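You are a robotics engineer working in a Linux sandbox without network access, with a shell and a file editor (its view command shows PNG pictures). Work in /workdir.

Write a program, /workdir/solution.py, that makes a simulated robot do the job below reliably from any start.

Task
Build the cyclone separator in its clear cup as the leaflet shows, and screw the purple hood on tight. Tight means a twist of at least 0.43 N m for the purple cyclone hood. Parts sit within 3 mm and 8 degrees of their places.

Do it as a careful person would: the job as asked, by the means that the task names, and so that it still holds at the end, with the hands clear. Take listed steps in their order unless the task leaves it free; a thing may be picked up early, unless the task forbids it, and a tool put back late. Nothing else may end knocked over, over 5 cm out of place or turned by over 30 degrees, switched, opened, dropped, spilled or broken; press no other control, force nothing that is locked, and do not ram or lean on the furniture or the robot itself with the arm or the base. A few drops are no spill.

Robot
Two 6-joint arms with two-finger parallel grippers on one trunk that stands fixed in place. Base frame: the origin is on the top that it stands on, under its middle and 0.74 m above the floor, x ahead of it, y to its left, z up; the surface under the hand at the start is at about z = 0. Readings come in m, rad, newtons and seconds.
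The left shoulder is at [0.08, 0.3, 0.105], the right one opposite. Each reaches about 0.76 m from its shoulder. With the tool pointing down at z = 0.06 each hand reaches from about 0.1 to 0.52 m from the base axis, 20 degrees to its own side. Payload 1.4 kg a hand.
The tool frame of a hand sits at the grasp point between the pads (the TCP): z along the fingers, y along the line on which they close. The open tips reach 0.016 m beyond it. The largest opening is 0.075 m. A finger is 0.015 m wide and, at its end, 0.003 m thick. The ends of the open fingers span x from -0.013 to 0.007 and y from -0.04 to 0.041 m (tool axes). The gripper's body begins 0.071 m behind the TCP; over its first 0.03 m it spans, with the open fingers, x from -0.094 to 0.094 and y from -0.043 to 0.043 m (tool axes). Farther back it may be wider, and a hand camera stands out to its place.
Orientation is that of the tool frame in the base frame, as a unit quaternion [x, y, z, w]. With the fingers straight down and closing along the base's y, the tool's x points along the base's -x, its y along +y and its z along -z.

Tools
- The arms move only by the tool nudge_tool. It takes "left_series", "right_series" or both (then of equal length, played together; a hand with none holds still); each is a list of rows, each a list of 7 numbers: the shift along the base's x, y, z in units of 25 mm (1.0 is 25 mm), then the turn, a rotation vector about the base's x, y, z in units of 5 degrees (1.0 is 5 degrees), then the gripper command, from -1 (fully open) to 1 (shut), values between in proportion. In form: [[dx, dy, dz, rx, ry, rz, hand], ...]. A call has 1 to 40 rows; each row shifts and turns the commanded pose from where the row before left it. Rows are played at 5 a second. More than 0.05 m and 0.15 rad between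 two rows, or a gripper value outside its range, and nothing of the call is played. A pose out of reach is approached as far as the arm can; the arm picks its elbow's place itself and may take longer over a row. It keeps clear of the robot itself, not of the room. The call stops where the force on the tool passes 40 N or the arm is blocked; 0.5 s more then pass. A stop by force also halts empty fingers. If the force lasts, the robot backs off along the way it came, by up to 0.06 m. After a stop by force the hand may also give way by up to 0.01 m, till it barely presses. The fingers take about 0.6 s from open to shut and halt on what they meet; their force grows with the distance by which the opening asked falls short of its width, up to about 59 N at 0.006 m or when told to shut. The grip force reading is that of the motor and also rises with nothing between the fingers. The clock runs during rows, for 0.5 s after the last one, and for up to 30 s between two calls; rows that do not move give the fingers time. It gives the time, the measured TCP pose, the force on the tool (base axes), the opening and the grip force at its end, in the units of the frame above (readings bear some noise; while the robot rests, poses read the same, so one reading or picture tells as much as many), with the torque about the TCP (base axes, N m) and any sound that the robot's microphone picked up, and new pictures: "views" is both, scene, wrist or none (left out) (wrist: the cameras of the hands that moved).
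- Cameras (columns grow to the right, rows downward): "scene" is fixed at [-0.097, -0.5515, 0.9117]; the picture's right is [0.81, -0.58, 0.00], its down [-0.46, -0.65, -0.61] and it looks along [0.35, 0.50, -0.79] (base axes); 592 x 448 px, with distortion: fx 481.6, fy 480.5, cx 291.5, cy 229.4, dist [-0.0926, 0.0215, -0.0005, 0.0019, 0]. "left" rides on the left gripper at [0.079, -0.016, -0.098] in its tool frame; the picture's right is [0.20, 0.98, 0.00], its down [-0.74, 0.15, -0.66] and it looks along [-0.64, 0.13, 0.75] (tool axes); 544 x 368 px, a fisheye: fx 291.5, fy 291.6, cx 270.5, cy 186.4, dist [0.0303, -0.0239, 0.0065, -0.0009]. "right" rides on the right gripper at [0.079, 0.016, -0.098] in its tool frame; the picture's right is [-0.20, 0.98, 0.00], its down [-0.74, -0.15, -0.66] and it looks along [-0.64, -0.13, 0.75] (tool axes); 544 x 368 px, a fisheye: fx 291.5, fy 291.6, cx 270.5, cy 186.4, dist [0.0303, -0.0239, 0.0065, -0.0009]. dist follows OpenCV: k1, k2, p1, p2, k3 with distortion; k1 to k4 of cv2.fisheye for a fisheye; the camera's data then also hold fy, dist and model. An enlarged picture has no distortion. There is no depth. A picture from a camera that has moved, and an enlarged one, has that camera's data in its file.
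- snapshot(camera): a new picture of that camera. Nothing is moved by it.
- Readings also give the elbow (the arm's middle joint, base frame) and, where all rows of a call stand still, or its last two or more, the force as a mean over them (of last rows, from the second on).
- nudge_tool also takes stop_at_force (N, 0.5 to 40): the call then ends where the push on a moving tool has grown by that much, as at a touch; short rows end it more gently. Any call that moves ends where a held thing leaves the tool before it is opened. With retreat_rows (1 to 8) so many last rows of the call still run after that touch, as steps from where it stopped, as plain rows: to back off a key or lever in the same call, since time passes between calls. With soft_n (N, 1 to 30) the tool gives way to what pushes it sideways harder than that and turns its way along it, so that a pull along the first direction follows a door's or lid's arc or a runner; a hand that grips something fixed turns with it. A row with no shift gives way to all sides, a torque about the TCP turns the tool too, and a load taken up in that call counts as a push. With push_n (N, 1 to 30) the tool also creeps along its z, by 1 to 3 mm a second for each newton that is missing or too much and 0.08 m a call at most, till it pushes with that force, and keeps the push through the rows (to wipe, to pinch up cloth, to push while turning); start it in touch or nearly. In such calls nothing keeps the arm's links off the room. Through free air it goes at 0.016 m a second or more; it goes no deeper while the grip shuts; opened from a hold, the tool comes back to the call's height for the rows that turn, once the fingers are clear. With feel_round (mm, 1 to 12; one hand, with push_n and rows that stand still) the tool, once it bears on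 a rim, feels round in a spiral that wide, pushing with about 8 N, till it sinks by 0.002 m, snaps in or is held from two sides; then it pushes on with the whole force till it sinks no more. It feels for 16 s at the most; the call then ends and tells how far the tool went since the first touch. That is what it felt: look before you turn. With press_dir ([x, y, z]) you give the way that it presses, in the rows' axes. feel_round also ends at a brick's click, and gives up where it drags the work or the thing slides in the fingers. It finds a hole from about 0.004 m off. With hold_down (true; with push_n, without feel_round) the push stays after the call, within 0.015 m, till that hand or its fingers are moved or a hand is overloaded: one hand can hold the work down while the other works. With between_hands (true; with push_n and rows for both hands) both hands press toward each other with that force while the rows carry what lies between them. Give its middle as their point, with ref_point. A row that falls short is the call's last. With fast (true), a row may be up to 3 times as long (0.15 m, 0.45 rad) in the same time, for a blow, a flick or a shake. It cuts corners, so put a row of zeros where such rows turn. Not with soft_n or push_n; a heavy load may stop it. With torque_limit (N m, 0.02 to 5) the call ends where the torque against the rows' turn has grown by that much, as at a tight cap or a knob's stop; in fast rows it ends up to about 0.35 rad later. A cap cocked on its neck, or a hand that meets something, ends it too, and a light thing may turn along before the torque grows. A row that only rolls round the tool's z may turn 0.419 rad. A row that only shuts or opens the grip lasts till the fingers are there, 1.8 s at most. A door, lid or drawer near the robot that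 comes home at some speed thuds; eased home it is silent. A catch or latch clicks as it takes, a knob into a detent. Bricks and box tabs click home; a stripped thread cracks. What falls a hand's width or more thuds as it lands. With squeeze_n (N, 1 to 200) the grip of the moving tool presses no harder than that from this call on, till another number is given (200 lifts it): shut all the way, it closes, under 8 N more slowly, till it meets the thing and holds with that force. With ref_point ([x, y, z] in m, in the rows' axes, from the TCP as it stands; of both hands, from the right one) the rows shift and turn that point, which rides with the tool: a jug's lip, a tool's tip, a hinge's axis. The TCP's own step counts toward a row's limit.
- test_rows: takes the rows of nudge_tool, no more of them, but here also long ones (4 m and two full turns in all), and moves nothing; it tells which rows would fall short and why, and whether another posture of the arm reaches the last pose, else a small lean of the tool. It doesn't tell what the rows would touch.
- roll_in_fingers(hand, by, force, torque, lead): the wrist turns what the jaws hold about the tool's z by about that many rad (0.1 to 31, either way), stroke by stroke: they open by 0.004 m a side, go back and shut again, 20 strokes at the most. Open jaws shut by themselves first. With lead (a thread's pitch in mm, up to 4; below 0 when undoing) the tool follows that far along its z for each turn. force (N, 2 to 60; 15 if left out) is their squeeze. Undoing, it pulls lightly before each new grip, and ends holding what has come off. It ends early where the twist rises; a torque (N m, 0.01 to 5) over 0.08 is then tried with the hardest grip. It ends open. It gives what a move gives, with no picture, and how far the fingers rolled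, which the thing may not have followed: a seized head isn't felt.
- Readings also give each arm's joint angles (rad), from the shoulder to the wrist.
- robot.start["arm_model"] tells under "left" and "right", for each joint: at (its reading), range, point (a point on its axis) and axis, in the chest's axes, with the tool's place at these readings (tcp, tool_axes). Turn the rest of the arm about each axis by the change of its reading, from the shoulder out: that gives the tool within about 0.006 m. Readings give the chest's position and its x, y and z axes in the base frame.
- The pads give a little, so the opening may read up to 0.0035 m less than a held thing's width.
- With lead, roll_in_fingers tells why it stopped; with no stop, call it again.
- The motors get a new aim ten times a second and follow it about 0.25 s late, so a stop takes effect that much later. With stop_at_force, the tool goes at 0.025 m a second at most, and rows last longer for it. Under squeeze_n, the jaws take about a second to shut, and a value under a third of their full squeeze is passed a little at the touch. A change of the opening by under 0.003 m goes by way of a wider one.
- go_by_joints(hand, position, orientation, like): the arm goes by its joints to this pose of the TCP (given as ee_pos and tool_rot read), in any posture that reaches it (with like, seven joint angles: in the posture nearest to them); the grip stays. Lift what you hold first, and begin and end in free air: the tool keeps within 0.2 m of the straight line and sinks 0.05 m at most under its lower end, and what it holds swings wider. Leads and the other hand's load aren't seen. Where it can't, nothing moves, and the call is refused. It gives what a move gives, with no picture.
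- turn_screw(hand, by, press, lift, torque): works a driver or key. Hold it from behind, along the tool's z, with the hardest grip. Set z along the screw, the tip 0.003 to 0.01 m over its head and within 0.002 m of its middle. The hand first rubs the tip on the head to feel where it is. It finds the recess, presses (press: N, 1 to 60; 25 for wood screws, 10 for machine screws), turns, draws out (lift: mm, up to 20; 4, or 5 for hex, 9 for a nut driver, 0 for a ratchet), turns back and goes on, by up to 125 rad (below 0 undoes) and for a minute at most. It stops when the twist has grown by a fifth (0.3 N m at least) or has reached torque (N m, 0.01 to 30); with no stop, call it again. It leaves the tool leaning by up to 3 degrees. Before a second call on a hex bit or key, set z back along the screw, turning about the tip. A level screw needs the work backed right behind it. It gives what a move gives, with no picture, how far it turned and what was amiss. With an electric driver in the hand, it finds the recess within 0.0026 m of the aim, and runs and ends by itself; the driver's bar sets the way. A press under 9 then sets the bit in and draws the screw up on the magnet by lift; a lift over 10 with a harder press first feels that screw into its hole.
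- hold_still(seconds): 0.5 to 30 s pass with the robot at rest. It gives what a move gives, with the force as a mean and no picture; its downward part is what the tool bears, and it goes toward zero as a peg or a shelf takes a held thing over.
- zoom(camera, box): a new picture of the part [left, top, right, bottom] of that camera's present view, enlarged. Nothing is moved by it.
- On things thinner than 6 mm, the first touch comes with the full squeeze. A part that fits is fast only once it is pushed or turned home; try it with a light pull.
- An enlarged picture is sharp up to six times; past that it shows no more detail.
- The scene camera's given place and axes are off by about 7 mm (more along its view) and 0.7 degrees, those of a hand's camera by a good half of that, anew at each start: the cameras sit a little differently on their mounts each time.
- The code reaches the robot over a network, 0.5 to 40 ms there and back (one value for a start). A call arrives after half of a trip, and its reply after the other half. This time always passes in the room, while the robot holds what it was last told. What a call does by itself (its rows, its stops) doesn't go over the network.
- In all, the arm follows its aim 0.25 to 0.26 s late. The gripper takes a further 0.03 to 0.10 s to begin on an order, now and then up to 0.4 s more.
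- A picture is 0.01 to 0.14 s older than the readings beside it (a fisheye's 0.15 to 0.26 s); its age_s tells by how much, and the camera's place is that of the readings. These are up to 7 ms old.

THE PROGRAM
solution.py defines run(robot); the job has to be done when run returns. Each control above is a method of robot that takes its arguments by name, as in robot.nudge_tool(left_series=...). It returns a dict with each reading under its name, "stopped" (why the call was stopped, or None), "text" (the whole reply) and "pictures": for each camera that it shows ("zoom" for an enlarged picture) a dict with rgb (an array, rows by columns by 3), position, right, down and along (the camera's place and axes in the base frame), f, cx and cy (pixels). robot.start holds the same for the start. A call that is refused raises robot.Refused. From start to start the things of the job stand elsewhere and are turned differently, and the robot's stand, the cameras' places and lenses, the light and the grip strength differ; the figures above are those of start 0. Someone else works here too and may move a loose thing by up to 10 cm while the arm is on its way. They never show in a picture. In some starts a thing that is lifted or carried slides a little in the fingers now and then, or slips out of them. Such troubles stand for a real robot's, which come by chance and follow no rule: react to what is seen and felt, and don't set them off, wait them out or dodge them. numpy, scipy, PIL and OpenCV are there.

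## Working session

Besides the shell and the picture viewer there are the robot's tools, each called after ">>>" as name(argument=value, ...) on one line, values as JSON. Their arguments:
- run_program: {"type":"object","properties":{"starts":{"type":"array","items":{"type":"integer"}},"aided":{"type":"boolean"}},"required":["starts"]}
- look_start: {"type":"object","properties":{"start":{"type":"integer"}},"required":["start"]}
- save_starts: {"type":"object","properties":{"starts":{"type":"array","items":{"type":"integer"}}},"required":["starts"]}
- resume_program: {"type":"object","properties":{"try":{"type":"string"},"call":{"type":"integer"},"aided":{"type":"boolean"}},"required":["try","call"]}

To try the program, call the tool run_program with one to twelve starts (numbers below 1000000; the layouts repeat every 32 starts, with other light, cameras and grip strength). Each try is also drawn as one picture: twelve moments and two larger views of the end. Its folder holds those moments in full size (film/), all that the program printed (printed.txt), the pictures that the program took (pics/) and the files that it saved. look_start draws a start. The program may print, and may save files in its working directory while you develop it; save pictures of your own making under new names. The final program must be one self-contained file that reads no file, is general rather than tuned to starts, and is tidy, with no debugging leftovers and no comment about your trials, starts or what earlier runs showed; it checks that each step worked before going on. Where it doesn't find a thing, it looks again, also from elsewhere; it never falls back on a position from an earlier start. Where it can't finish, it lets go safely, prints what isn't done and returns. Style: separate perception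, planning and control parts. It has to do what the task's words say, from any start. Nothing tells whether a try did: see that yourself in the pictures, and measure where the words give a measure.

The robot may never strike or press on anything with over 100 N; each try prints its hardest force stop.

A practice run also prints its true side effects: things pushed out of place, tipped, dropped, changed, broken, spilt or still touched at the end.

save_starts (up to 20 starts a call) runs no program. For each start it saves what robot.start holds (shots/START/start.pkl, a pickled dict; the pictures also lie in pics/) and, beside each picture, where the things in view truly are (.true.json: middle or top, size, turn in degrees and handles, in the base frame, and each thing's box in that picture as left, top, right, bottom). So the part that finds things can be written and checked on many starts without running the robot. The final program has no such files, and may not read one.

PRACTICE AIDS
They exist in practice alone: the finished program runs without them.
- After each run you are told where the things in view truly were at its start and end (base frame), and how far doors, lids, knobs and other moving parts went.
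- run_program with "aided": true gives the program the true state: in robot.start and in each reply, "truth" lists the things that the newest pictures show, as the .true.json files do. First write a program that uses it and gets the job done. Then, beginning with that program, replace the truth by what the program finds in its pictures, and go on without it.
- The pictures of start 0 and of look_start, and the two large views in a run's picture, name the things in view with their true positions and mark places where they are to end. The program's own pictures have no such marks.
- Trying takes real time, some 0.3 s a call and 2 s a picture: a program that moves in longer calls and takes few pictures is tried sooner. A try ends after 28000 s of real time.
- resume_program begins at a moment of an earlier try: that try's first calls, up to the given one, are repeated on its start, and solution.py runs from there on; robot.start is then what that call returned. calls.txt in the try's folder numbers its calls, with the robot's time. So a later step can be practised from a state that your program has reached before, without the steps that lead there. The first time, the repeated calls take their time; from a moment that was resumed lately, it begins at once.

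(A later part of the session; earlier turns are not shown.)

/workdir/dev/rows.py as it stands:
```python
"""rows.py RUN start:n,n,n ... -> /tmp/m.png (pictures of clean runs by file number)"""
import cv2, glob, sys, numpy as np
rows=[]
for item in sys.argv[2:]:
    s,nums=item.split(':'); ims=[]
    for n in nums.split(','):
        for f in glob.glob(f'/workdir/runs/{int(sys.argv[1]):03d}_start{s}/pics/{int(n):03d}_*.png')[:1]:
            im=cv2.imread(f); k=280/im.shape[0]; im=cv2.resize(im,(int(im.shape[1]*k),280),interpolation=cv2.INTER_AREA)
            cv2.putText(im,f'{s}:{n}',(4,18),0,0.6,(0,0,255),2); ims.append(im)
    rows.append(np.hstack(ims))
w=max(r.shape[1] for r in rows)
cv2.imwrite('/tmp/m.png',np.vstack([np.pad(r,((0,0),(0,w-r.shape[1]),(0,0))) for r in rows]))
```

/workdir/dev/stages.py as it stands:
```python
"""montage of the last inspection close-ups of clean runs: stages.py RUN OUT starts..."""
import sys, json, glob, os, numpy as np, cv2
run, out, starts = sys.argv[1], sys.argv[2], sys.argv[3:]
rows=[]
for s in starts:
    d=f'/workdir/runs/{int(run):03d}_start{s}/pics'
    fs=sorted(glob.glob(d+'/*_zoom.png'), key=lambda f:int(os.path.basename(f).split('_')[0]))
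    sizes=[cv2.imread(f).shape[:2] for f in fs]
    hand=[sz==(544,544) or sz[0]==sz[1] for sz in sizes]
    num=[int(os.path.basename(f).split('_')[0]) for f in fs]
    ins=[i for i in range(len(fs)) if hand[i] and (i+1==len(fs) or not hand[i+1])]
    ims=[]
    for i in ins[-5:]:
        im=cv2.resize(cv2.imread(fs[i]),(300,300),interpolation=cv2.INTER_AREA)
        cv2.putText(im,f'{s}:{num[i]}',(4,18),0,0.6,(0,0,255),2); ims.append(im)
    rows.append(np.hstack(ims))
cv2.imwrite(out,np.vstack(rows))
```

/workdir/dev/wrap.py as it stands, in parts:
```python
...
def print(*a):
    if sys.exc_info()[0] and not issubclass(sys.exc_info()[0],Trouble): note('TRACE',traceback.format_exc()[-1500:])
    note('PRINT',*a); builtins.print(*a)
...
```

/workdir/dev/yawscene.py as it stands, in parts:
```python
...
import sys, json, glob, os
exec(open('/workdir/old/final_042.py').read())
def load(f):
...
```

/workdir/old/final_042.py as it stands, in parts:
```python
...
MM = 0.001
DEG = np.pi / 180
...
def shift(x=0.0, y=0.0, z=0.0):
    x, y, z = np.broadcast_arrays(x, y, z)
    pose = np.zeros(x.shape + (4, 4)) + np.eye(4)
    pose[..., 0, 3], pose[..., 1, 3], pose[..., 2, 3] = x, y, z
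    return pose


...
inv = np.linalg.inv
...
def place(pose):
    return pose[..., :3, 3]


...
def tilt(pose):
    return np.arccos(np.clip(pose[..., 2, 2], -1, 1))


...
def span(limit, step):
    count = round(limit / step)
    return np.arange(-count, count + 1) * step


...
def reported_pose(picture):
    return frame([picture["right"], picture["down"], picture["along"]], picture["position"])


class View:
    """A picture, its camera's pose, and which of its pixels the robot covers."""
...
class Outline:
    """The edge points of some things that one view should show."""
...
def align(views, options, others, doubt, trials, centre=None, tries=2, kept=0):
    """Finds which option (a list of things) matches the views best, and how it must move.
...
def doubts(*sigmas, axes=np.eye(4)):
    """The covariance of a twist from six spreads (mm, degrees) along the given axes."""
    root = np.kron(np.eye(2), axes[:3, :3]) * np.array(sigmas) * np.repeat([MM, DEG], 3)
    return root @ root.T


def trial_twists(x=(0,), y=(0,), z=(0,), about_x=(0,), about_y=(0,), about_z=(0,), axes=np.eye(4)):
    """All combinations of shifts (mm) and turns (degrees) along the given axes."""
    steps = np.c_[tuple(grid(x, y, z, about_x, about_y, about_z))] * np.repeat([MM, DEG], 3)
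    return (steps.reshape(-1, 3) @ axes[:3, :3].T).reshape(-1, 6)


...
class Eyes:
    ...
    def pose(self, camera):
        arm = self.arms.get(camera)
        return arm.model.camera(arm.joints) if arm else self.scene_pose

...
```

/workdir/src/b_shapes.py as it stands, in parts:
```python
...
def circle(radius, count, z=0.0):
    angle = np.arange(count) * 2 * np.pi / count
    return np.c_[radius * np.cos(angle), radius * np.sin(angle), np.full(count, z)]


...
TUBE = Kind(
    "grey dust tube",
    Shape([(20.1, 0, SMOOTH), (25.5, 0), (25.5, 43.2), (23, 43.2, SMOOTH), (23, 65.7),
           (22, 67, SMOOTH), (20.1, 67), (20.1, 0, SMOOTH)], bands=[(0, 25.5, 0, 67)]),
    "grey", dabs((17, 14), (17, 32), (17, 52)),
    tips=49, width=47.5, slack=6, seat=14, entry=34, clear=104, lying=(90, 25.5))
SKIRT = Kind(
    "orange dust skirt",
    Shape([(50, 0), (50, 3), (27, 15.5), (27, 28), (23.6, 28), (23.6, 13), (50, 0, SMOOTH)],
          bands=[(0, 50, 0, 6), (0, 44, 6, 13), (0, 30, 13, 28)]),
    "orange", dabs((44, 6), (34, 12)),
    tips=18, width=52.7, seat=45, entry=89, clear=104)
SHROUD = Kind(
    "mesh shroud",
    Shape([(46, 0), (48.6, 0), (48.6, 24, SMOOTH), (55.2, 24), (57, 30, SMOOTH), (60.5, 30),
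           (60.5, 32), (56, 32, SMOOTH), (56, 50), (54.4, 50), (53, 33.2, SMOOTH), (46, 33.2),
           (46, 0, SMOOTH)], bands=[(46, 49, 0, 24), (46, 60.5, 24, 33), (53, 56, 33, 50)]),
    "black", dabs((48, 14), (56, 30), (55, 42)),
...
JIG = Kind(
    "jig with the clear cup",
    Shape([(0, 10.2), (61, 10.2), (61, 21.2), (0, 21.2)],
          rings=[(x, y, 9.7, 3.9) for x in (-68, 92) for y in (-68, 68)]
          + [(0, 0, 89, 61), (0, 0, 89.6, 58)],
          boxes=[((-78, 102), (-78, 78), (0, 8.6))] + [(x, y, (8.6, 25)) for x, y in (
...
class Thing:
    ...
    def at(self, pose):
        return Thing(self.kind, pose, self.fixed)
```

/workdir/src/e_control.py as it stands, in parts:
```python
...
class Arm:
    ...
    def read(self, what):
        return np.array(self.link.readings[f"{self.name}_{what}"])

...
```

View /tmp/m.png

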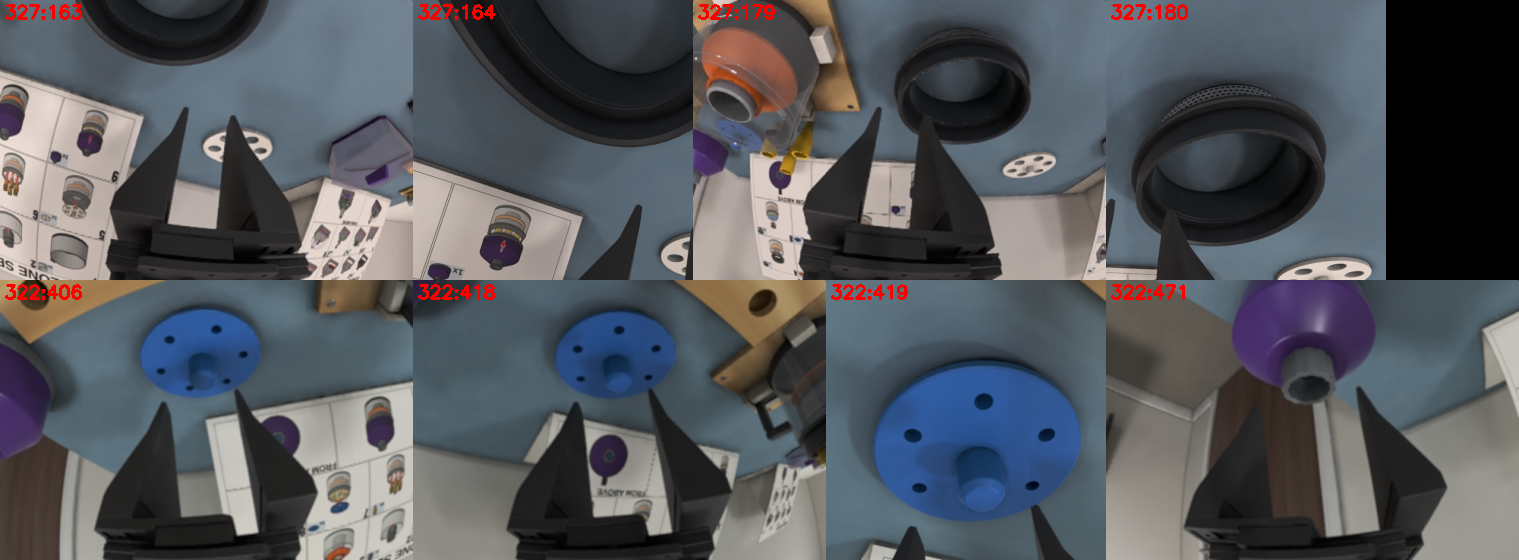

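>>> run_program(starts=[328,329,330,331,332,333,334,335,336,337,338,339], aided=false)

```text
start 328: the program ran to its end; ended at 604 s after 592 calls; force stops 0; side effects: none; picture: runs/044_start328/film.png
truly, at the start (base frame, m): grey dust tube middle [0.395, 0.335, 0.034], turned -76.0 degrees; orange dust skirt middle [0.248, 0.264, 0.014], turned 54.0 degrees; mesh shroud middle [0.411, 0.188, 0.025], turned -91.0 degrees; white cone deck middle [0.522, 0.369, 0.01], turned 45.0 degrees; yellow cyclone cone middle [0.217, -0.319, 0.027], turned -135.0 degrees; yellow cyclone cone middle [0.446, -0.037, 0.027], turned 118.0 degrees; yellow cyclone cone middle [0.266, -0.325, 0.027], turned -177.0 degrees; yellow cyclone cone middle [0.247, 0.139, 0.027], turned 141.0 degrees; yellow cyclone cone middle [0.163, -0.185, 0.027], turned -84.0 degrees; yellow cyclone cone middle [0.119, -0.08, 0.027], turned 29.0 degrees; blue vortex disc middle [0.452, -0.147, 0.018], turned -103.0 degrees; small pleated cartridge middle [0.127, -0.003, 0.015], turned -98.0 degrees; purple cyclone hood middle [0.458, -0.324, 0.053], turned 116.0 degrees; cone stand middle [0.282, -0.18, 0.02], turned -90.0 degrees; clear turbo brush cover middle [0.426, 0.57, 0.029], turned -90.0 degrees; bearing block middle [0.247, 0.538, 0.022], turned -90.0 degrees
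truly, at the end (base frame, m): grey dust tube middle [0.293, 0.015, 0.048], turned -133.0 degrees; orange dust skirt middle [0.293, 0.015, 0.059], turned -44.0 degrees; mesh shroud middle [0.293, 0.015, 0.084], turned -127.0 degrees; white cone deck middle [0.293, 0.015, 0.102], turned -31.0 degrees; yellow cyclone cone middle [0.293, -0.02, 0.095], turned -1.0 degrees; yellow cyclone cone middle [0.324, 0.033, 0.095], turned 116.0 degrees; yellow cyclone cone middle [0.263, -0.002, 0.095], turned -130.0 degrees; yellow cyclone cone middle [0.294, 0.05, 0.095], turned 103.0 degrees; yellow cyclone cone middle [0.264, 0.033, 0.095], turned -108.0 degrees; blue vortex disc middle [0.294, 0.016, 0.131], turned -91.0 degrees; small pleated cartridge middle [0.294, 0.016, 0.141], turned -77.0 degrees; purple cyclone hood middle [0.292, 0.015, 0.132], turned 63.0 degrees; cone stand middle [0.282, -0.18, 0.02], turned -90.0 degrees
The orange dust skirt: it is no longer where it was seen.

start 329: the program ran to its end; ended at 640 s after 521 calls; force stops 0; side effects: none; picture: runs/044_start329/film.png
truly, at the start (base frame, m): grey dust tube middle [0.385, -0.108, 0.034], turned 92.0 degrees; orange dust skirt middle [0.192, 0.265, 0.014], turned -68.0 degrees; mesh shroud middle [0.368, 0.081, 0.025], turned -141.0 degrees; white cone deck middle [0.37, 0.27, 0.01], turned -105.0 degrees; yellow cyclone cone middle [0.086, -0.421, 0.027], turned -63.0 degrees; yellow cyclone cone middle [0.093, -0.088, 0.027], turned 128.0 degrees; yellow cyclone cone middle [0.26, -0.437, 0.027], turned -42.0 degrees; yellow cyclone cone middle [0.117, -0.027, 0.027], turned 86.0 degrees; yellow cyclone cone middle [0.426, -0.305, 0.027], turned 148.0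 degrees; blue vortex disc middle [0.394, -0.219, 0.018], turned -6.0 degrees; small pleated cartridge middle [0.019, -0.157, 0.015], turned 22.0 degrees; purple cyclone hood middle [0.44, -0.426, 0.053], turned -28.0 degrees; cone stand middle [0.232, -0.28, 0.02], turned -90.0 degrees; clear turbo brush cover middle [0.376, 0.47, 0.029], turned -90.0 degrees; red comb middle [0.252, 0.47, 0.024], turned -90.0 degrees; bearing block middle [0.197, 0.438, 0.022], turned -90.0 degrees
truly, at the end (base frame, m): grey dust tube middle [0.243, -0.084, 0.048], turned 113.0 degrees; orange dust skirt middle [0.243, -0.084, 0.059], turned -105.0 degrees; mesh shroud middle [0.242, -0.085, 0.084], turned 177.0 degrees; small pleated cartridge middle [0.242, -0.086, 0.141], turned -16.0 degrees; purple cyclone hood middle [0.242, -0.085, 0.132], turned -44.0 degrees; cone stand middle [0.232, -0.28, 0.02], turned -90.0 degrees

start 330: the program ran to its end; ended at 569 s after 514 calls; force stops 0; side effects: none; picture: runs/044_start330/film.png
truly, at the start (base frame, m): grey dust tube middle [0.448, -0.114, 0.034], turned -117.0 degrees; orange dust skirt middle [0.316, 0.012, 0.014], turned -62.0 degrees; mesh shroud middle [0.213, -0.181, 0.025], turned -20.0 degrees; white cone deck middle [0.484, 0.035, 0.01], turned -44.0 degrees; yellow cyclone cone middle [0.332, -0.637, 0.027], turned -80.0 degrees; yellow cyclone cone middle [0.163, -0.579, 0.027], turned -139.0 degrees; yellow cyclone cone middle [0.231, -0.686, 0.027], turned 17.0 degrees; yellow cyclone cone middle [0.484, -0.4, 0.027], turned 71.0 degrees; yellow cyclone cone middle [0.159, -0.656, 0.027], turned 101.0 degrees; yellow cyclone cone middle [0.19, -0.447, 0.027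], turned 97.0 degrees; blue vortex disc middle [0.452, -0.491, 0.018], turned -87.0 degrees; small pleated cartridge middle [0.093, -0.603, 0.015], turned 93.0 degrees; purple cyclone hood middle [0.492, -0.708, 0.053], turned -20.0 degrees; clear turbo brush cover middle [0.426, 0.22, 0.029], turned -90.0 degrees; clear cyclone cup middle [0.308, -0.335, 0.049], turned -90.0 degrees; red comb middle [0.302, 0.22, 0.024], turned -90.0 degrees
truly, at the end (base frame, m): grey dust tube middle [0.293, -0.334, 0.048], turned -157.0 degrees; orange dust skirt middle [0.294, -0.334, 0.059], turned -114.0 degrees; mesh shroud middle [0.293, -0.335, 0.084], turned -59.0 degrees; yellow cyclone cone middle [0.262, -0.353, 0.095], turned -20.0 degrees; yellow cyclone cone middle [0.323, -0.319, 0.095], turned -38.0 degrees; yellow cyclone cone middle [0.293, -0.301, 0.095], turned 137.0 degrees; yellow cyclone cone middle [0.263, -0.318, 0.095], turned 35.0 degrees; yellow cyclone cone middle [0.292, -0.37, 0.095], turned 95.0 degrees; yellow cyclone cone middle [0.323, -0.354, 0.095], turned 116.0 degrees; blue vortex disc middle [0.293, -0.336, 0.131], turned -91.0 degrees; purple cyclone hood middle [0.292, -0.335, 0.132], turned -67.0 degrees; turbo brush shell middle [0.308, 0.445, 0.026], turned -90.0 degrees; small brush roll middle [0.262, 0.67, 0.034], turned -90.0 degrees; green turbine middle [0.343, 0.671, 0.034], turned -90.0 degrees; hose neck middle [0.44, 0.635, 0.034], turned -90.0 degrees; axle board middle [0.357, 0.67, 0.019], turned -90.0 degrees
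The grey dust tube: it is no longer where it was seen.

start 331: the program ran to its end; ended at 593 s after 540 calls; force stops 0; side effects: none; picture: runs/044_start331/film.png
truly, at the start (base frame, m): grey dust tube middle [0.138, 0.133, 0.034], turned 11.0 degrees; orange dust skirt middle [0.244, 0.271, 0.014], turned -66.0 degrees; mesh shroud middle [0.389, 0.173, 0.025], turned -93.0 degrees; white cone deck middle [0.458, 0.308, 0.01], turned -86.0 degrees; yellow cyclone cone middle [0.127, -0.028, 0.027], turned 144.0 degrees; yellow cyclone cone middle [0.215, 0.122, 0.027], turned 79.0 degrees; yellow cyclone cone middle [0.381, -0.389, 0.027], turned 129.0 degrees; yellow cyclone cone middle [0.447, -0.174, 0.027], turned -16.0 degrees; yellow cyclone cone middle [0.371, -0.164, 0.027], turned 137.0 degrees; yellow cyclone cone middle [0.428, -0.119, 0.027], turned 74.0 degrees; blue vortex disc middle [0.461, -0.024, 0.018], turned 161.0 degrees; small pleated cartridge middle [0.175, -0.18, 0.015], turned -63.0 degrees; purple cyclone hood middle [0.545, -0.369, 0.053], turned -118.0 degrees; cone stand middle [0.282, -0.23, 0.02], turned -90.0 degrees; clear turbo brush cover middle [0.426, 0.52, 0.029], turned -90.0 degrees; red comb middle [0.302, 0.52, 0.024], turned -90.0 degrees
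truly, at the end (base frame, m): grey dust tube middle [0.293, -0.034, 0.048], turned -29.0 degrees; orange dust skirt middle [0.294, -0.034, 0.059], turned -137.0 degrees; mesh shroud middle [0.293, -0.034, 0.084], turned -138.0 degrees; white cone deck middle [0.293, -0.035, 0.102], turned -150.0 degrees; yellow cyclone cone middle [0.323, -0.052, 0.095], turned -174.0 degrees; blue vortex disc middle [0.293, -0.034, 0.131], turned 150.0 degrees; purple cyclone hood middle [0.292, -0.035, 0.132], turned -127.0 degrees; turbo brush shell middle [0.308, 0.745, 0.026], turned -90.0 degrees; cone stand middle [0.282, -0.23, 0.02], turned -90.0 degrees; comb board middle [0.272, 0.52, 0.011], turned -90.0 degrees; bearing block middle [0.247, 0.488, 0.022], turned -90.0 degrees

start 332: the program ran to its end; ended at 580 s after 503 calls; force stops 0; side effects: none; picture: runs/044_start332/film.png
truly, at the start (base frame, m): grey dust tube middle [0.474, -0.184, 0.034], turned 171.0 degrees; orange dust skirt middle [0.244, 0.003, 0.014], turned -26.0 degrees; mesh shroud middle [0.422, -0.061, 0.025], turned -84.0 degrees; white cone deck middle [0.517, 0.125, 0.01], turned 144.0 degrees; yellow cyclone cone middle [0.5, -0.253, 0.027], turned -47.0 degrees; yellow cyclone cone middle [0.166, -0.485, 0.027], turned 33.0 degrees; yellow cyclone cone middle [0.181, -0.402, 0.027], turned -168.0 degrees; yellow cyclone cone middle [0.378, -0.52, 0.027], turned -162.0 degrees; yellow cyclone cone middle [0.189, -0.332, 0.027], turned 11.0 degrees; yellow cyclone cone middle [0.12, -0.618, 0.027], turned -102.0 degrees; blue vortex disc middle [0.402, -0.382, 0.018], turned -95.0 degrees; small pleated cartridge middle [0.303, -0.611, 0.015], turned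 146.0 degrees; purple cyclone hood middle [0.509, -0.574, 0.053], turned 15.0 degrees; clear turbo brush cover middle [0.426, 0.32, 0.029], turned -90.0 degrees; red comb middle [0.302, 0.32, 0.024], turned -90.0 degrees; clear cyclone cup middle [0.308, -0.235, 0.049], turned -90.0 degrees
truly, at the end (base frame, m): white cone deck middle [0.293, -0.233, 0.102], turned 89.0 degrees; yellow cyclone cone middle [0.323, -0.252, 0.095], turned -93.0 degrees; blue vortex disc middle [0.294, -0.234, 0.131], turned -91.0 degrees; small pleated cartridge middle [0.294, -0.234, 0.141], turned -152.0 degrees; purple cyclone hood middle [0.292, -0.235, 0.132], turned -18.0 degrees; turbo brush shell middle [0.308, 0.545, 0.026], turned -90.0 degrees; bearing block middle [0.247, 0.352, 0.022], turned -90.0 degrees; red comb middle [0.302, 0.32, 0.024], turned -90.0 degrees; comb board middle [0.272, 0.32, 0.011], turned -90.0 degrees; bearing block middle [0.247, 0.288, 0.022], turned -90.0 degrees; clear turbo brush cover middle [0.426, 0.32, 0.029], turned -90.0 degrees; green turbine middle [0.343, 0.771, 0.034], turned -90.0 degrees; hose neck middle [0.44, 0.735, 0.034], turned -90.0 degrees; axle board middle [0.357, 0.77, 0.019], turned -90.0 degrees

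start 333: the program ran to its end; ended at 566 s after 525 calls; force stops 0; side effects: none; picture: runs/044_start333/film.png
truly, at the start (base frame, m): grey dust tube middle [0.44, -0.325, 0.034], turned -60.0 degrees; orange dust skirt middle [0.217, -0.055, 0.014], turned -56.0 degrees; mesh shroud middle [0.417, -0.142, 0.025], turned 24.0 degrees; white cone deck middle [0.567, 0.048, 0.01], turned -68.0 degrees; yellow cyclone cone middle [0.182, -0.306, 0.027], turned 37.0 degrees; yellow cyclone cone middle [0.267, -0.203, 0.027], turned 87.0 degrees; yellow cyclone cone middle [0.318, -0.643, 0.027], turned 65.0 degrees; yellow cyclone cone middle [0.091, -0.47, 0.027], turned 80.0 degrees; yellow cyclone cone middle [0.192, -0.546, 0.027], turned -93.0 degrees; yellow cyclone cone middle [0.357, -0.465, 0.027], turned 81.0 degrees; blue vortex disc middle [0.455, -0.505, 0.018], turned -67.0 degrees; small pleated cartridge middle [0.086, -0.645, 0.015], turned -47.0 degrees; purple cyclone hood middle [0.555, -0.658, 0.053], turned 88.0 degrees; clear turbo brush cover middle [0.426, 0.22, 0.029], turned -90.0 degrees; clear cyclone cup middle [0.308, -0.335, 0.049], turned -90.0 degrees; red comb middle [0.302, 0.22, 0.024], turned -90.0 degrees
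truly, at the end (base frame, m): grey dust tube middle [0.292, -0.335, 0.048], turned -66.0 degrees; orange dust skirt middle [0.293, -0.335, 0.059], turned -132.0 degrees; mesh shroud middle [0.293, -0.334, 0.084], turned -25.0 degrees; yellow cyclone cone middle [0.323, -0.354, 0.095], turned -84.0 degrees; yellow cyclone cone middle [0.294, -0.3, 0.095], turned 125.0 degrees; yellow cyclone cone middle [0.293, -0.37, 0.095], turned 56.0 degrees; yellow cyclone cone middle [0.263, -0.317, 0.095], turned -106.0 degrees; yellow cyclone cone middle [0.263, -0.352, 0.095], turned 78.0 degrees; blue vortex disc middle [0.293, -0.336, 0.131], turned -32.0 degrees; purple cyclone hood middle [0.292, -0.335, 0.132], turned 30.0 degrees; turbo brush shell middle [0.308, 0.445, 0.026], turned -90.0 degrees; small brush roll middle [0.262, 0.67, 0.034], turned -90.0 degrees; green turbine middle [0.343, 0.671, 0.034], turned -90.0 degrees; bearing block middle [0.247, 0.252, 0.022], turned -90.0 degrees; hose neck middle [0.44, 0.635, 0.034], turned -90.0 degrees; axle board middle [0.357, 0.67, 0.019], turned -90.0 degrees

start 334: the program ran to its end; ended at 673 s after 562 calls; force stops 0; side effects: none; picture: runs/044_start334/film.png
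truly, at the start (base frame, m): grey dust tube middle [0.187, 0.11, 0.034], turned 94.0 degrees; orange dust skirt middle [0.338, 0.443, 0.014], turned 129.0 degrees; mesh shroud middle [0.427, 0.258, 0.025], turned 104.0 degrees; white cone deck middle [0.555, 0.44, 0.01], turned 18.0 degrees; yellow cyclone cone middle [0.368, -0.221, 0.027], turned 9.0 degrees; yellow cyclone cone middle [0.105, 0.124, 0.027], turned 149.0 degrees; yellow cyclone cone middle [0.494, 0.076, 0.027], turned 58.0 degrees; yellow cyclone cone middle [0.426, 0.045, 0.027], turned -25.0 degrees; yellow cyclone cone middle [0.107, -0.074, 0.027], turned 107.0 degrees; blue vortex disc middle [0.441, -0.078, 0.018], turned -72.0 degrees; small pleated cartridge middle [0.36, -0.317, 0.015], turned 35.0 degrees; purple cyclone hood middle [0.519, -0.263, 0.053], turned -142.0 degrees; cone stand middle [0.282, -0.13, 0.02], turned -90.0 degrees; clear cyclone cup middle [0.308, 0.065, 0.049], turned -90.0 degrees; cyclone leaflet middle [0.636, 0.065, 0.133], turned -90.0 degrees; clear turbo brush cover middle [0.426, 0.62, 0.029], turned -90.0 degrees
truly, at the end (base frame, m): grey dust tube middle [0.292, 0.066, 0.048], turned 107.0 degrees; orange dust skirt middle [0.293, 0.066, 0.059], turned 62.0 degrees; yellow cyclone cone middle [0.263, 0.083, 0.095], turned 50.0 degrees; blue vortex disc middle [0.293, 0.066, 0.131], turned -30.0 degrees; small pleated cartridge middle [0.293, 0.066, 0.141], turned 89.0 degrees; purple cyclone hood middle [0.292, 0.065, 0.132], turned -171.0 degrees; bearing block middle [0.247, 0.588, 0.022], turned -90.0 degrees; red comb middle [0.302, 0.62, 0.024], turned -90.0 degrees; comb board middle [0.272, 0.62, 0.011], turned -90.0 degrees; clear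 turbo brush cover middle [0.426, 0.62, 0.029], turned -90.0 degrees

start 335: the program ran to its end; ended at 603 s after 528 calls; force stops 0; side effects: none; picture: runs/044_start335/film.png
truly, at the start (base frame, m): grey dust tube middle [0.153, -0.015, 0.034], turned -88.0 degrees; orange dust skirt middle [0.257, 0.131, 0.014], turned 107.0 degrees; mesh shroud middle [0.436, 0.132, 0.025], turned 83.0 degrees; white cone deck middle [0.486, 0.289, 0.01], turned -50.0 degrees; yellow cyclone cone middle [0.176, -0.091, 0.027], turned 17.0 degrees; yellow cyclone cone middle [0.187, -0.353, 0.027], turned 153.0 degrees; yellow cyclone cone middle [0.215, -0.478, 0.027], turned 23.0 degrees; yellow cyclone cone middle [0.375, -0.186, 0.027], turned 31.0 degrees; yellow cyclone cone middle [0.122, -0.102, 0.027], turned 62.0 degrees; yellow cyclone cone middle [0.313, -0.48, 0.027], turned -100.0 degrees; blue vortex disc middle [0.463, -0.134, 0.018], turned -87.0 degrees; small pleated cartridge middle [0.159, -0.244, 0.015], turned -164.0 degrees; purple cyclone hood middle [0.436, -0.299, 0.053], turned 98.0 degrees; cone stand middle [0.282, -0.28, 0.02], turned -90.0 degrees; clear turbo brush cover middle [0.426, 0.47, 0.029], turned -90.0 degrees; red comb middle [0.302, 0.47, 0.024], turned -90.0 degrees
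truly, at the end (base frame, m): grey dust tube middle [0.292, -0.084, 0.048], turned -122.0 degrees; orange dust skirt middle [0.292, -0.084, 0.059], turned 56.0 degrees; mesh shroud middle [0.292, -0.084, 0.084], turned 48.0 degrees; white cone deck middle [0.292, -0.084, 0.102], turned -90.0 degrees; yellow cyclone cone middle [0.293, -0.05, 0.095], turned 74.0 degrees; yellow cyclone cone middle [0.323, -0.067, 0.095], turned 153.0 degrees; yellow cyclone cone middle [0.262, -0.102, 0.095], turned 105.0 degrees; yellow cyclone cone middle [0.322, -0.102, 0.095], turned -34.0 degrees; yellow cyclone cone middle [0.262, -0.067, 0.095], turned 154.0 degrees; blue vortex disc middle [0.293, -0.085, 0.131], turned -91.0 degrees; small pleated cartridge middle [0.292, -0.085, 0.141], turned 24.0 degrees; purple cyclone hood middle [0.292, -0.085, 0.132], turned 48.0 degrees; bearing block middle [0.247, 0.438, 0.022], turned -90.0 degrees; bearing block middle [0.247, 0.502, 0.022], turned -90.0 degrees; red comb middle [0.302, 0.47, 0.024], turned -90.0 degrees; comb board middle [0.272, 0.47, 0.011], turned -90.0 degrees

start 336: the program ran to its end; ended at 637 s after 569 calls; force stops 0; side effects: none; picture: runs/044_start336/film.png
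truly, at the start (base frame, m): grey dust tube middle [0.454, -0.356, 0.034], turned 40.0 degrees; orange dust skirt middle [0.141, -0.015, 0.014], turned 61.0 degrees; mesh shroud middle [0.389, -0.171, 0.025], turned 90.0 degrees; white cone deck middle [0.49, -0.022, 0.01], turned -176.0 degrees; yellow cyclone cone middle [0.324, -0.429, 0.027], turned -76.0 degrees; yellow cyclone cone middle [0.113, -0.408, 0.027], turned -45.0 degrees; yellow cyclone cone middle [0.127, -0.556, 0.027], turned -115.0 degrees; yellow cyclone cone middle [0.139, -0.332, 0.027], turned -151.0 degrees; yellow cyclone cone middle [0.122, -0.462, 0.027], turned 100.0 degrees; blue vortex disc middle [0.425, -0.486, 0.018], turned -176.0 degrees; small pleated cartridge middle [0.121, -0.63, 0.015], turned -83.0 degrees; purple cyclone hood middle [0.528, -0.655, 0.053], turned 137.0 degrees; clear turbo brush cover middle [0.426, 0.22, 0.029], turned -90.0 degrees; red comb middle [0.302, 0.22, 0.024], turned -90.0 degrees; comb board middle [0.272, 0.22, 0.011], turned -90.0 degrees; bearing block middle [0.247, 0.252, 0.022], turned -90.0 degrees
truly, at the end (base frame, m): grey dust tube middle [0.293, -0.335, 0.048], turned 30.0 degrees; orange dust skirt middle [0.294, -0.335, 0.059], turned -12.0 degrees; mesh shroud middle [0.293, -0.335, 0.084], turned 43.0 degrees; yellow cyclone cone middle [0.324, -0.318, 0.095], turned 54.0 degrees; yellow cyclone cone middle [0.264, -0.352, 0.095], turned -178.0 degrees; yellow cyclone cone middle [0.294, -0.3, 0.095], turned -38.0 degrees; yellow cyclone cone middle [0.293, -0.369, 0.095], turned -118.0 degrees; yellow cyclone cone middle [0.323, -0.353, 0.095], turned 166.0 degrees; yellow cyclone cone middle [0.264, -0.317, 0.095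], turned -169.0 degrees; blue vortex disc middle [0.294, -0.335, 0.131], turned -151.0 degrees; small pleated cartridge middle [0.294, -0.335, 0.141], turned -18.0 degrees; purple cyclone hood middle [0.292, -0.335, 0.132], turned 77.0 degrees; turbo brush shell middle [0.308, 0.445, 0.026], turned -90.0 degrees; small brush roll middle [0.262, 0.67, 0.034], turned -90.0 degrees; green turbine middle [0.343, 0.671, 0.034], turned -90.0 degrees; hose neck middle [0.44, 0.635, 0.034], turned -90.0 degrees

start 337: the program ran to its end; ended at 659 s after 661 calls; force stops 0; side effects: none; picture: runs/044_start337/film.png
truly, at the start (base frame, m): grey dust tube middle [0.106, -0.177, 0.034], turned 58.0 degrees; orange dust skirt middle [0.185, 0.223, 0.014], turned -28.0 degrees; mesh shroud middle [0.157, 0.041, 0.025], turned 179.0 degrees; white cone deck middle [0.501, 0.23, 0.01], turned -173.0 degrees; yellow cyclone cone middle [0.344, -0.444, 0.027], turned -132.0 degrees; yellow cyclone cone middle [0.431, -0.38, 0.027], turned -106.0 degrees; yellow cyclone cone middle [0.461, -0.224, 0.027], turned 154.0 degrees; yellow cyclone cone middle [0.456, -0.306, 0.027], turned -111.0 degrees; yellow cyclone cone middle [0.447, -0.097, 0.027], turned 94.0 degrees; yellow cyclone cone middle [0.39, -0.275, 0.027], turned 136.0 degrees; blue vortex disc middle [0.312, 0.044, 0.018], turned 10.0 degrees; small pleated cartridge middle [0.247, -0.477, 0.015], turned 169.0 degrees; purple cyclone hood middle [0.555, -0.491, 0.053], turned -90.0 degrees; clear turbo brush cover middle [0.426, 0.42, 0.029], turned -90.0 degrees; red comb middle [0.302, 0.42, 0.024], turned -90.0 degrees; bearing block middle [0.247, 0.388, 0.022], turned -90.0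 degrees
truly, at the end (base frame, m): orange dust skirt middle [0.293, -0.134, 0.059], turned -49.0 degrees; white cone deck middle [0.293, -0.134, 0.102], turned 149.0 degrees; yellow cyclone cone middle [0.263, -0.115, 0.095], turned 116.0 degrees; yellow cyclone cone middle [0.292, -0.168, 0.095], turned 31.0 degrees; purple cyclone hood middle [0.292, -0.135, 0.132], turned -79.0 degrees; cone stand middle [0.282, -0.33, 0.02], turned -90.0 degrees; clear cyclone cup middle [0.308, -0.135, 0.049], turned -91.0 degrees
The mesh shroud: it does not go in.

start 338: the program ran to its end; ended at 629 s after 519 calls; force stops 0; side effects: none; picture: runs/044_start338/film.png
truly, at the start (base frame, m): grey dust tube middle [0.144, -0.081, 0.034], turned -155.0 degrees; orange dust skirt middle [0.241, 0.208, 0.014], turned -90.0 degrees; mesh shroud middle [0.403, 0.091, 0.025], turned -92.0 degrees; white cone deck middle [0.545, 0.274, 0.01], turned 119.0 degrees; yellow cyclone cone middle [0.416, -0.507, 0.027], turned 141.0 degrees; yellow cyclone cone middle [0.425, -0.052, 0.027], turned -46.0 degrees; yellow cyclone cone middle [0.284, 0.095, 0.027], turned -10.0 degrees; yellow cyclone cone middle [0.362, -0.215, 0.027], turned -104.0 degrees; yellow cyclone cone middle [0.411, -0.261, 0.027], turned 76.0 degrees; yellow cyclone cone middle [0.154, -0.176, 0.027], turned -166.0 degrees; blue vortex disc middle [0.462, -0.153, 0.018], turned 19.0 degrees; small pleated cartridge middle [0.232, -0.411, 0.015], turned 57.0 degrees; purple cyclone hood middle [0.453, -0.375, 0.053], turned -88.0 degrees; cone stand middle [0.282, -0.28, 0.02], turned -90.0 degrees; clear turbo brush cover middle [0.426, 0.47, 0.029], turned -90.0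 degrees; red comb middle [0.302, 0.47, 0.024], turned -90.0 degrees
truly, at the end (base frame, m): grey dust tube middle [0.293, -0.084, 0.048], turned 171.0 degrees; orange dust skirt middle [0.294, -0.084, 0.059], turned -145.0 degrees; mesh shroud middle [0.292, -0.084, 0.084], turned -130.0 degrees; white cone deck middle [0.293, -0.083, 0.102], turned 88.0 degrees; yellow cyclone cone middle [0.323, -0.067, 0.095], turned -92.0 degrees; yellow cyclone cone middle [0.322, -0.102, 0.095], turned -29.0 degrees; yellow cyclone cone middle [0.262, -0.065, 0.095], turned -140.0 degrees; yellow cyclone cone middle [0.292, -0.119, 0.095], turned 146.0 degrees; yellow cyclone cone middle [0.293, -0.049, 0.095], turned -105.0 degrees; small pleated cartridge middle [0.293, -0.083, 0.141], turned 158.0 degrees; purple cyclone hood middle [0.292, -0.085, 0.132], turned -114.0 degrees; cone stand middle [0.282, -0.28, 0.02], turned -90.0 degrees

start 339: the program ran to its end; ended at 602 s after 528 calls; force stops 0; side effects: none; picture: runs/044_start339/film.png
truly, at the start (base frame, m): grey dust tube middle [0.137, 0.005, 0.034], turned -19.0 degrees; orange dust skirt middle [0.172, 0.168, 0.014], turned -50.0 degrees; mesh shroud middle [0.345, 0.043, 0.025], turned 54.0 degrees; white cone deck middle [0.487, 0.215, 0.01], turned 87.0 degrees; yellow cyclone cone middle [0.323, -0.239, 0.027], turned 57.0 degrees; yellow cyclone cone middle [0.52, -0.424, 0.027], turned -15.0 degrees; yellow cyclone cone middle [0.145, -0.141, 0.027], turned 79.0 degrees; yellow cyclone cone middle [0.197, -0.209, 0.027], turned 40.0 degrees; yellow cyclone cone middle [0.348, -0.53, 0.027], turned 40.0 degrees; yellow cyclone cone middle [0.536, -0.504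, 0.027], turned -165.0 degrees; blue vortex disc middle [0.419, -0.286, 0.018], turned 10.0 degrees; small pleated cartridge middle [0.247, -0.467, 0.015], turned 138.0 degrees; purple cyclone hood middle [0.414, -0.426, 0.053], turned 89.0 degrees; clear turbo brush cover middle [0.426, 0.42, 0.029], turned -90.0 degrees; red comb middle [0.302, 0.42, 0.024], turned -90.0 degrees; bearing block middle [0.247, 0.388, 0.022], turned -90.0 degrees
truly, at the end (base frame, m): orange dust skirt middle [0.292, -0.134, 0.059], turned -128.0 degrees; white cone deck middle [0.292, -0.134, 0.102], turned 30.0 degrees; small pleated cartridge middle [0.292, -0.134, 0.141], turned -139.0 degrees; purple cyclone hood middle [0.292, -0.134, 0.132], turned 82.0 degrees; cone stand middle [0.282, -0.33, 0.02], turned -90.0 degrees; clear cyclone cup middle [0.308, -0.135, 0.049], turned -91.0 degrees
The orange dust skirt: it is no longer where it was seen.
```

```bash
cd /workdir
python3 - <<'EOF'
s=open('dev/stages.py').read()
s=s.replace("for i in ins[-5:]:","for i in ins[-4:]:").replace("(300,300)","(200,200)").replace("cv2.imwrite(out,np.vstack(rows))","h=(len(rows)+1)//2; rows+=[rows[0]*0]*(2*h-len(rows)); cv2.imwrite(out,np.hstack([np.vstack(rows[:h]),np.vstack(rows[h:])]))")
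open('dev/stages.py','w').write(s)
EOF
python3 dev/stages.py 44 /tmp/s1.png $(seq 328 339); python3 - <<'EOF'
import glob,os,cv2
fs=sorted(glob.glob('/workdir/runs/044_start337/pics/*.png'))
print(' '.join(os.path.basename(f)[:-4].replace('_zoom','z') for f in fs if (lambda s:s[0]==s[1] or 'zoom' not in f)(cv2.imread(f).shape) and 120<int(os.path.basename(f)[:3])<340))
EOF
```

```text
121z 122z 133z 146_right 147z 154z 159z 160z 172z 186_right 187z 192z 197z 198z 204z 205z 213z 214z 221z 222z 229z 230z 236z 237z 246z 247z 259z 273_right 274z 279z 283z 284z 294z 310_left 311z 317z 322z 323z 331z
```

View /tmp/s1.png

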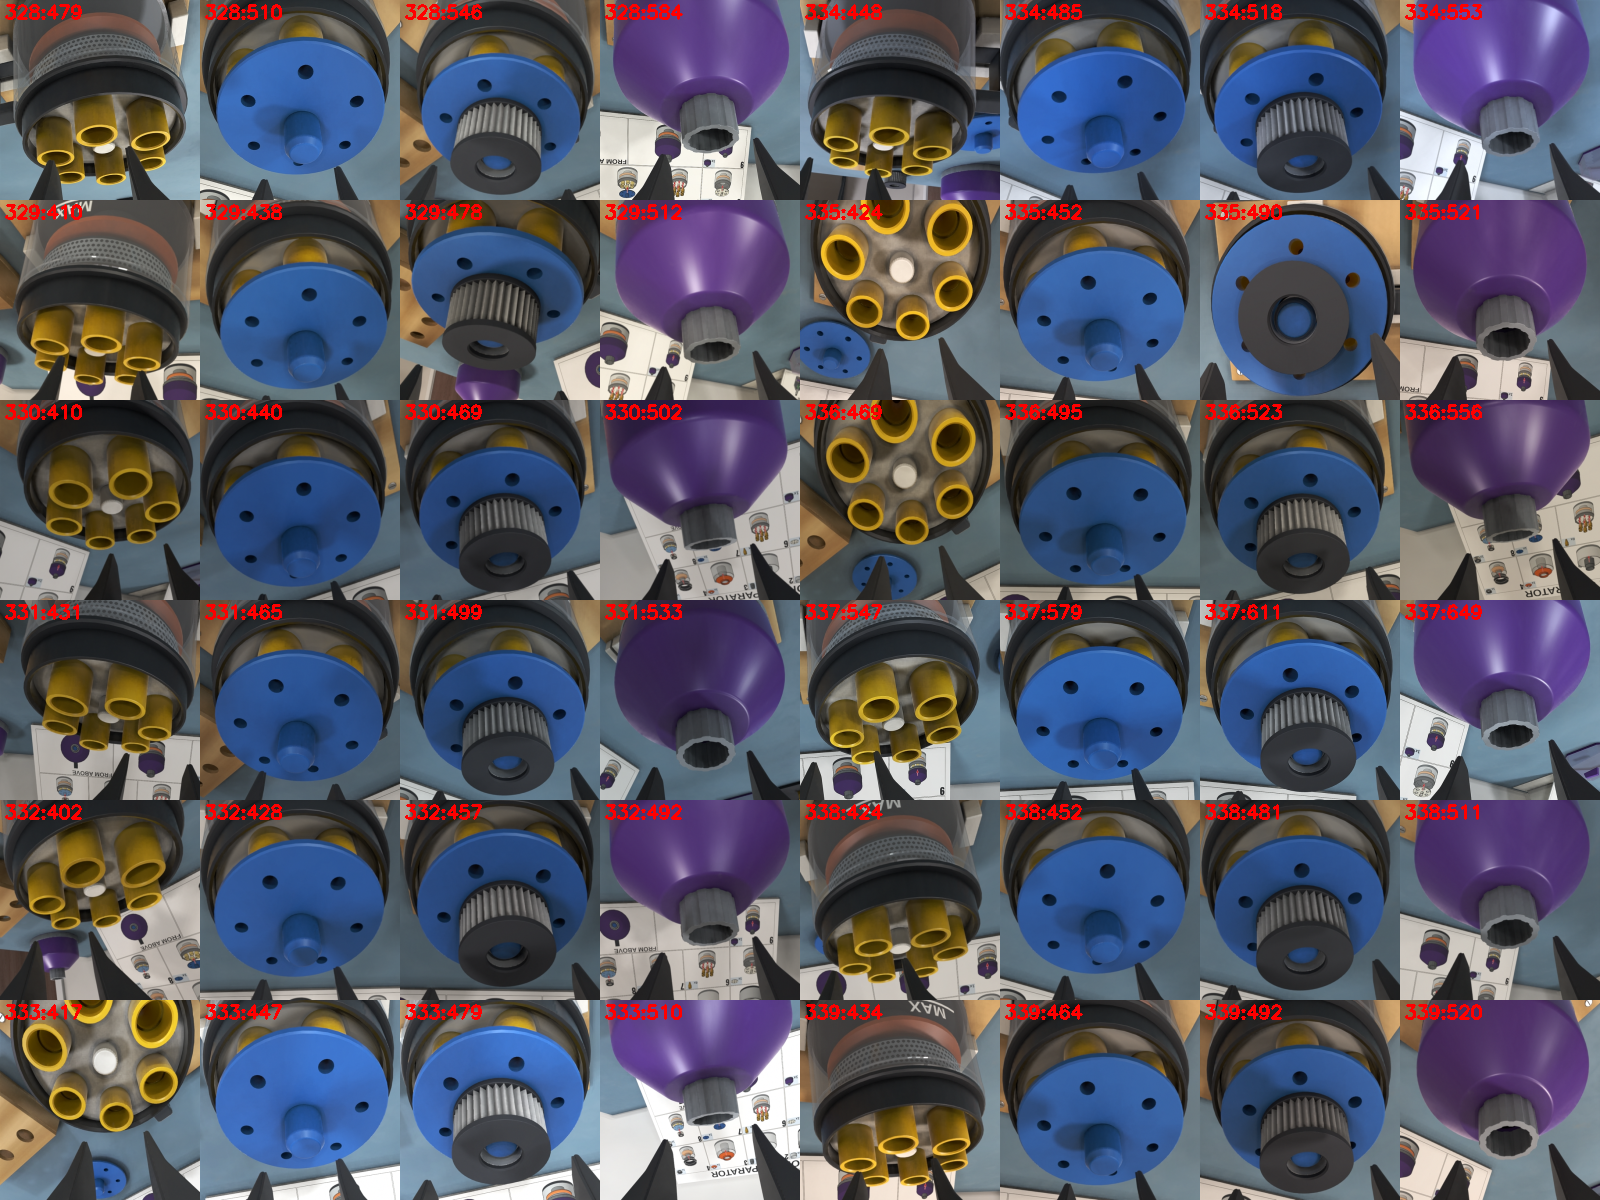

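```bash
cd /workdir && python3 dev/rows.py 44 337:187,192,197,198,205 337:230,247,259,284,294; sed -n 165,235p runs/044_start337/calls.txt | awk '{printf "%s:%s ", $2, substr($4,1,4)}'
```

```text
167.0:zoom 167.3:test 169.0:nudg 170.3:nudg 171.8:nudg 171.9:zoom 172.7:test 176.2:nudg 177.4:nudg 177.4:zoom 178.2:zoom 179.5:nudg 180.8:nudg 182.1:nudg 183.8:nudg 185.3:nudg 185.3:zoom 186.1:zoom 187.3:nudg 188.2:nudg 189.3:nudg 190.6:nudg 192.3:nudg 193.8:nudg 193.8:zoom 194.7:zoom 195.9:nudg 197.2:nudg 198.5:nudg 200.2:nudg 201.7:nudg 201.7:zoom 202.5:zoom 203.7:nudg 205.0:nudg 206.3:nudg 208.0:nudg 209.6:nudg 209.6:zoom 210.3:zoom 211.6:nudg 212.9:nudg 214.2:nudg 215.7:nudg 217.2:nudg 217.2:zoom 218.0:zoom 219.2:nudg 220.3:nudg 221.6:nudg 223.3:nudg 225.2:test 229.1:nudg 230.4:nudg 230.4:zoom 231.2:zoom 232.3:nudg 233.4:nudg 234.5:nudg 235.4:nudg 236.3:nudg 237.2:nudg 238.2:nudg 238.9:nudg 240.2:nudg 241.9:nudg 241.9:zoom 242.2:zoom 242.3:zoom 242.3:zoom 242.3:zoom 
```

View /tmp/m.png

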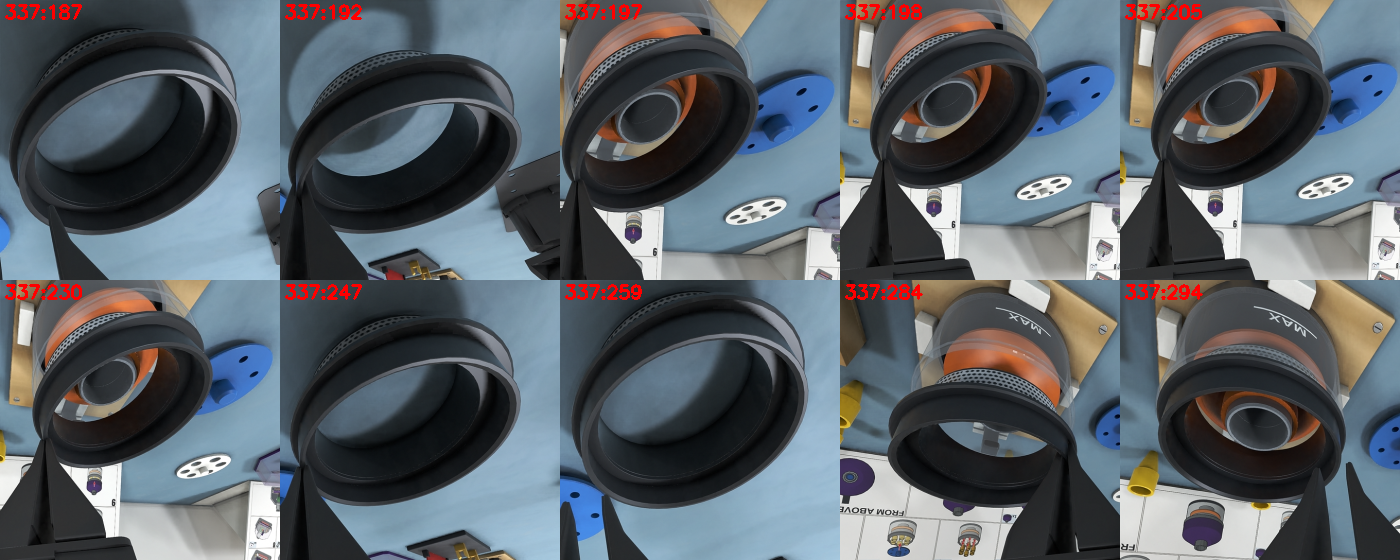

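```bash
cd /workdir && sed -n 160,197p src/b_shapes.py | grep -n -A7 "^SHROUD\|^SKIRT" | cut -c1-130; cat > /tmp/f337.py <<'EOF'
import sys, json, glob, os
exec(open('/workdir/old/final_042.py').read())
def load(n):
    f=glob.glob('/workdir/runs/044_start337/pics/%03d_*.png'%n)[0]
    p=json.load(open(f[:-4]+'.json')); p['rgb']=cv2.imread(f)[...,::-1].copy(); return p
jig=Thing(JIG,shift(0.292,-0.135),True)
asm=[jig]+[Thing(k,jig.pose@shift(z=k.seat*MM),True) for k in (TUBE,SKIRT)]
ims=[]
for n in (198,205,230,284):
    p=load(n); v=View(p,reported_pose(p),[])
    sh=Thing(SHROUD,jig.pose@shift(z=(SHROUD.entry+7)*MM))
    best=None
    for dz in (-15,0,15):
        tr=trial_twists(span(40,2),span(40,2),[dz],axes=v.pose)
        f=align([v],[[sh]],[],doubts(30,30,30,8,8,8),tr,tries=6)
        best=f if best is None or f.worth>best.worth else best
    sh=sh.at(best.pose)
    a=align([v],[[t.at(best.motion@t.pose) for t in asm]],[sh],doubts(12,12,12,5,5,5),trial_twists(span(16,1),span(16,1),span(10,5),axes=v.pose),place(sh.pose),tries=10)
    J=a.motion@best.motion@jig.pose; rel=inv(J)@sh.pose
    print(n,'shroud s%.2f asm s%.2f'%(best.support,a.support),'foot rel cup mm',np.round(place(rel)/MM,1),'tilt',round(tilt(rel)/DEG,1))
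    im=cv2.resize(p['rgb'][...,::-1],None,None,1,1)
    for th,oth,c in (([sh],[],(0,255,0)),([t.at(a.motion@best.motion@t.pose) for t in asm],[sh],(0,0,255))):
        for q in Outline(v,th,oth).pixels: cv2.circle(im,tuple(int(x) for x in q),1,c,-1)
    ims.append(im)
cv2.imwrite('/tmp/m.png',np.hstack([ims[0],ims[2],ims[3]]))
EOF
python3 /tmp/f337.py
```

```text
12:SKIRT = Kind(
13-    "orange dust skirt",
14-    Shape([(50, 0), (50, 3), (27, 15.5), (27, 28), (23.6, 28), (23.6, 13), (50, 0, SMOOTH)],
15-          bands=[(0, 50, 0, 6), (0, 44, 6, 13), (0, 30, 13, 28)]),
16-    "orange", dabs((44, 6), (34, 12)),
17-    tips=18, width=52.7, seat=45, entry=89, clear=104)
18:SHROUD = Kind(
19-    "mesh shroud",
20-    Shape([(46, 0), (48.6, 0), (48.6, 24, SMOOTH), (55.2, 24), (57, 30, SMOOTH), (60.5, 30),
21-           (60.5, 32), (56, 32, SMOOTH), (56, 50), (54.4, 50), (53, 33.2, SMOOTH), (46, 33.2),
22-           (46, 0, SMOOTH)], bands=[(46, 49, 0, 24), (46, 60.5, 24, 33), (53, 56, 33, 50)]),
23-    "black", dabs((48, 14), (56, 30), (55, 42)),
24-    tips=37, width=3, slack=2.1, aside=54.5, seat=59, entry=89, clear=104)
25-DECK = Kind(
198 shroud s0.35 asm s0.51 foot rel cup mm [-0.6 -9.  72.9] tilt 2.7
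205 shroud s0.36 asm s0.55 foot rel cup mm [ 1.5 -7.6 73.2] tilt 3.0
230 shroud s0.37 asm s0.53 foot rel cup mm [ 1.3 -4.  72.8] tilt 2.6
284 shroud s0.59 asm s0.66 foot rel cup mm [ 1.7 -2.  91.9] tilt 0.1
```

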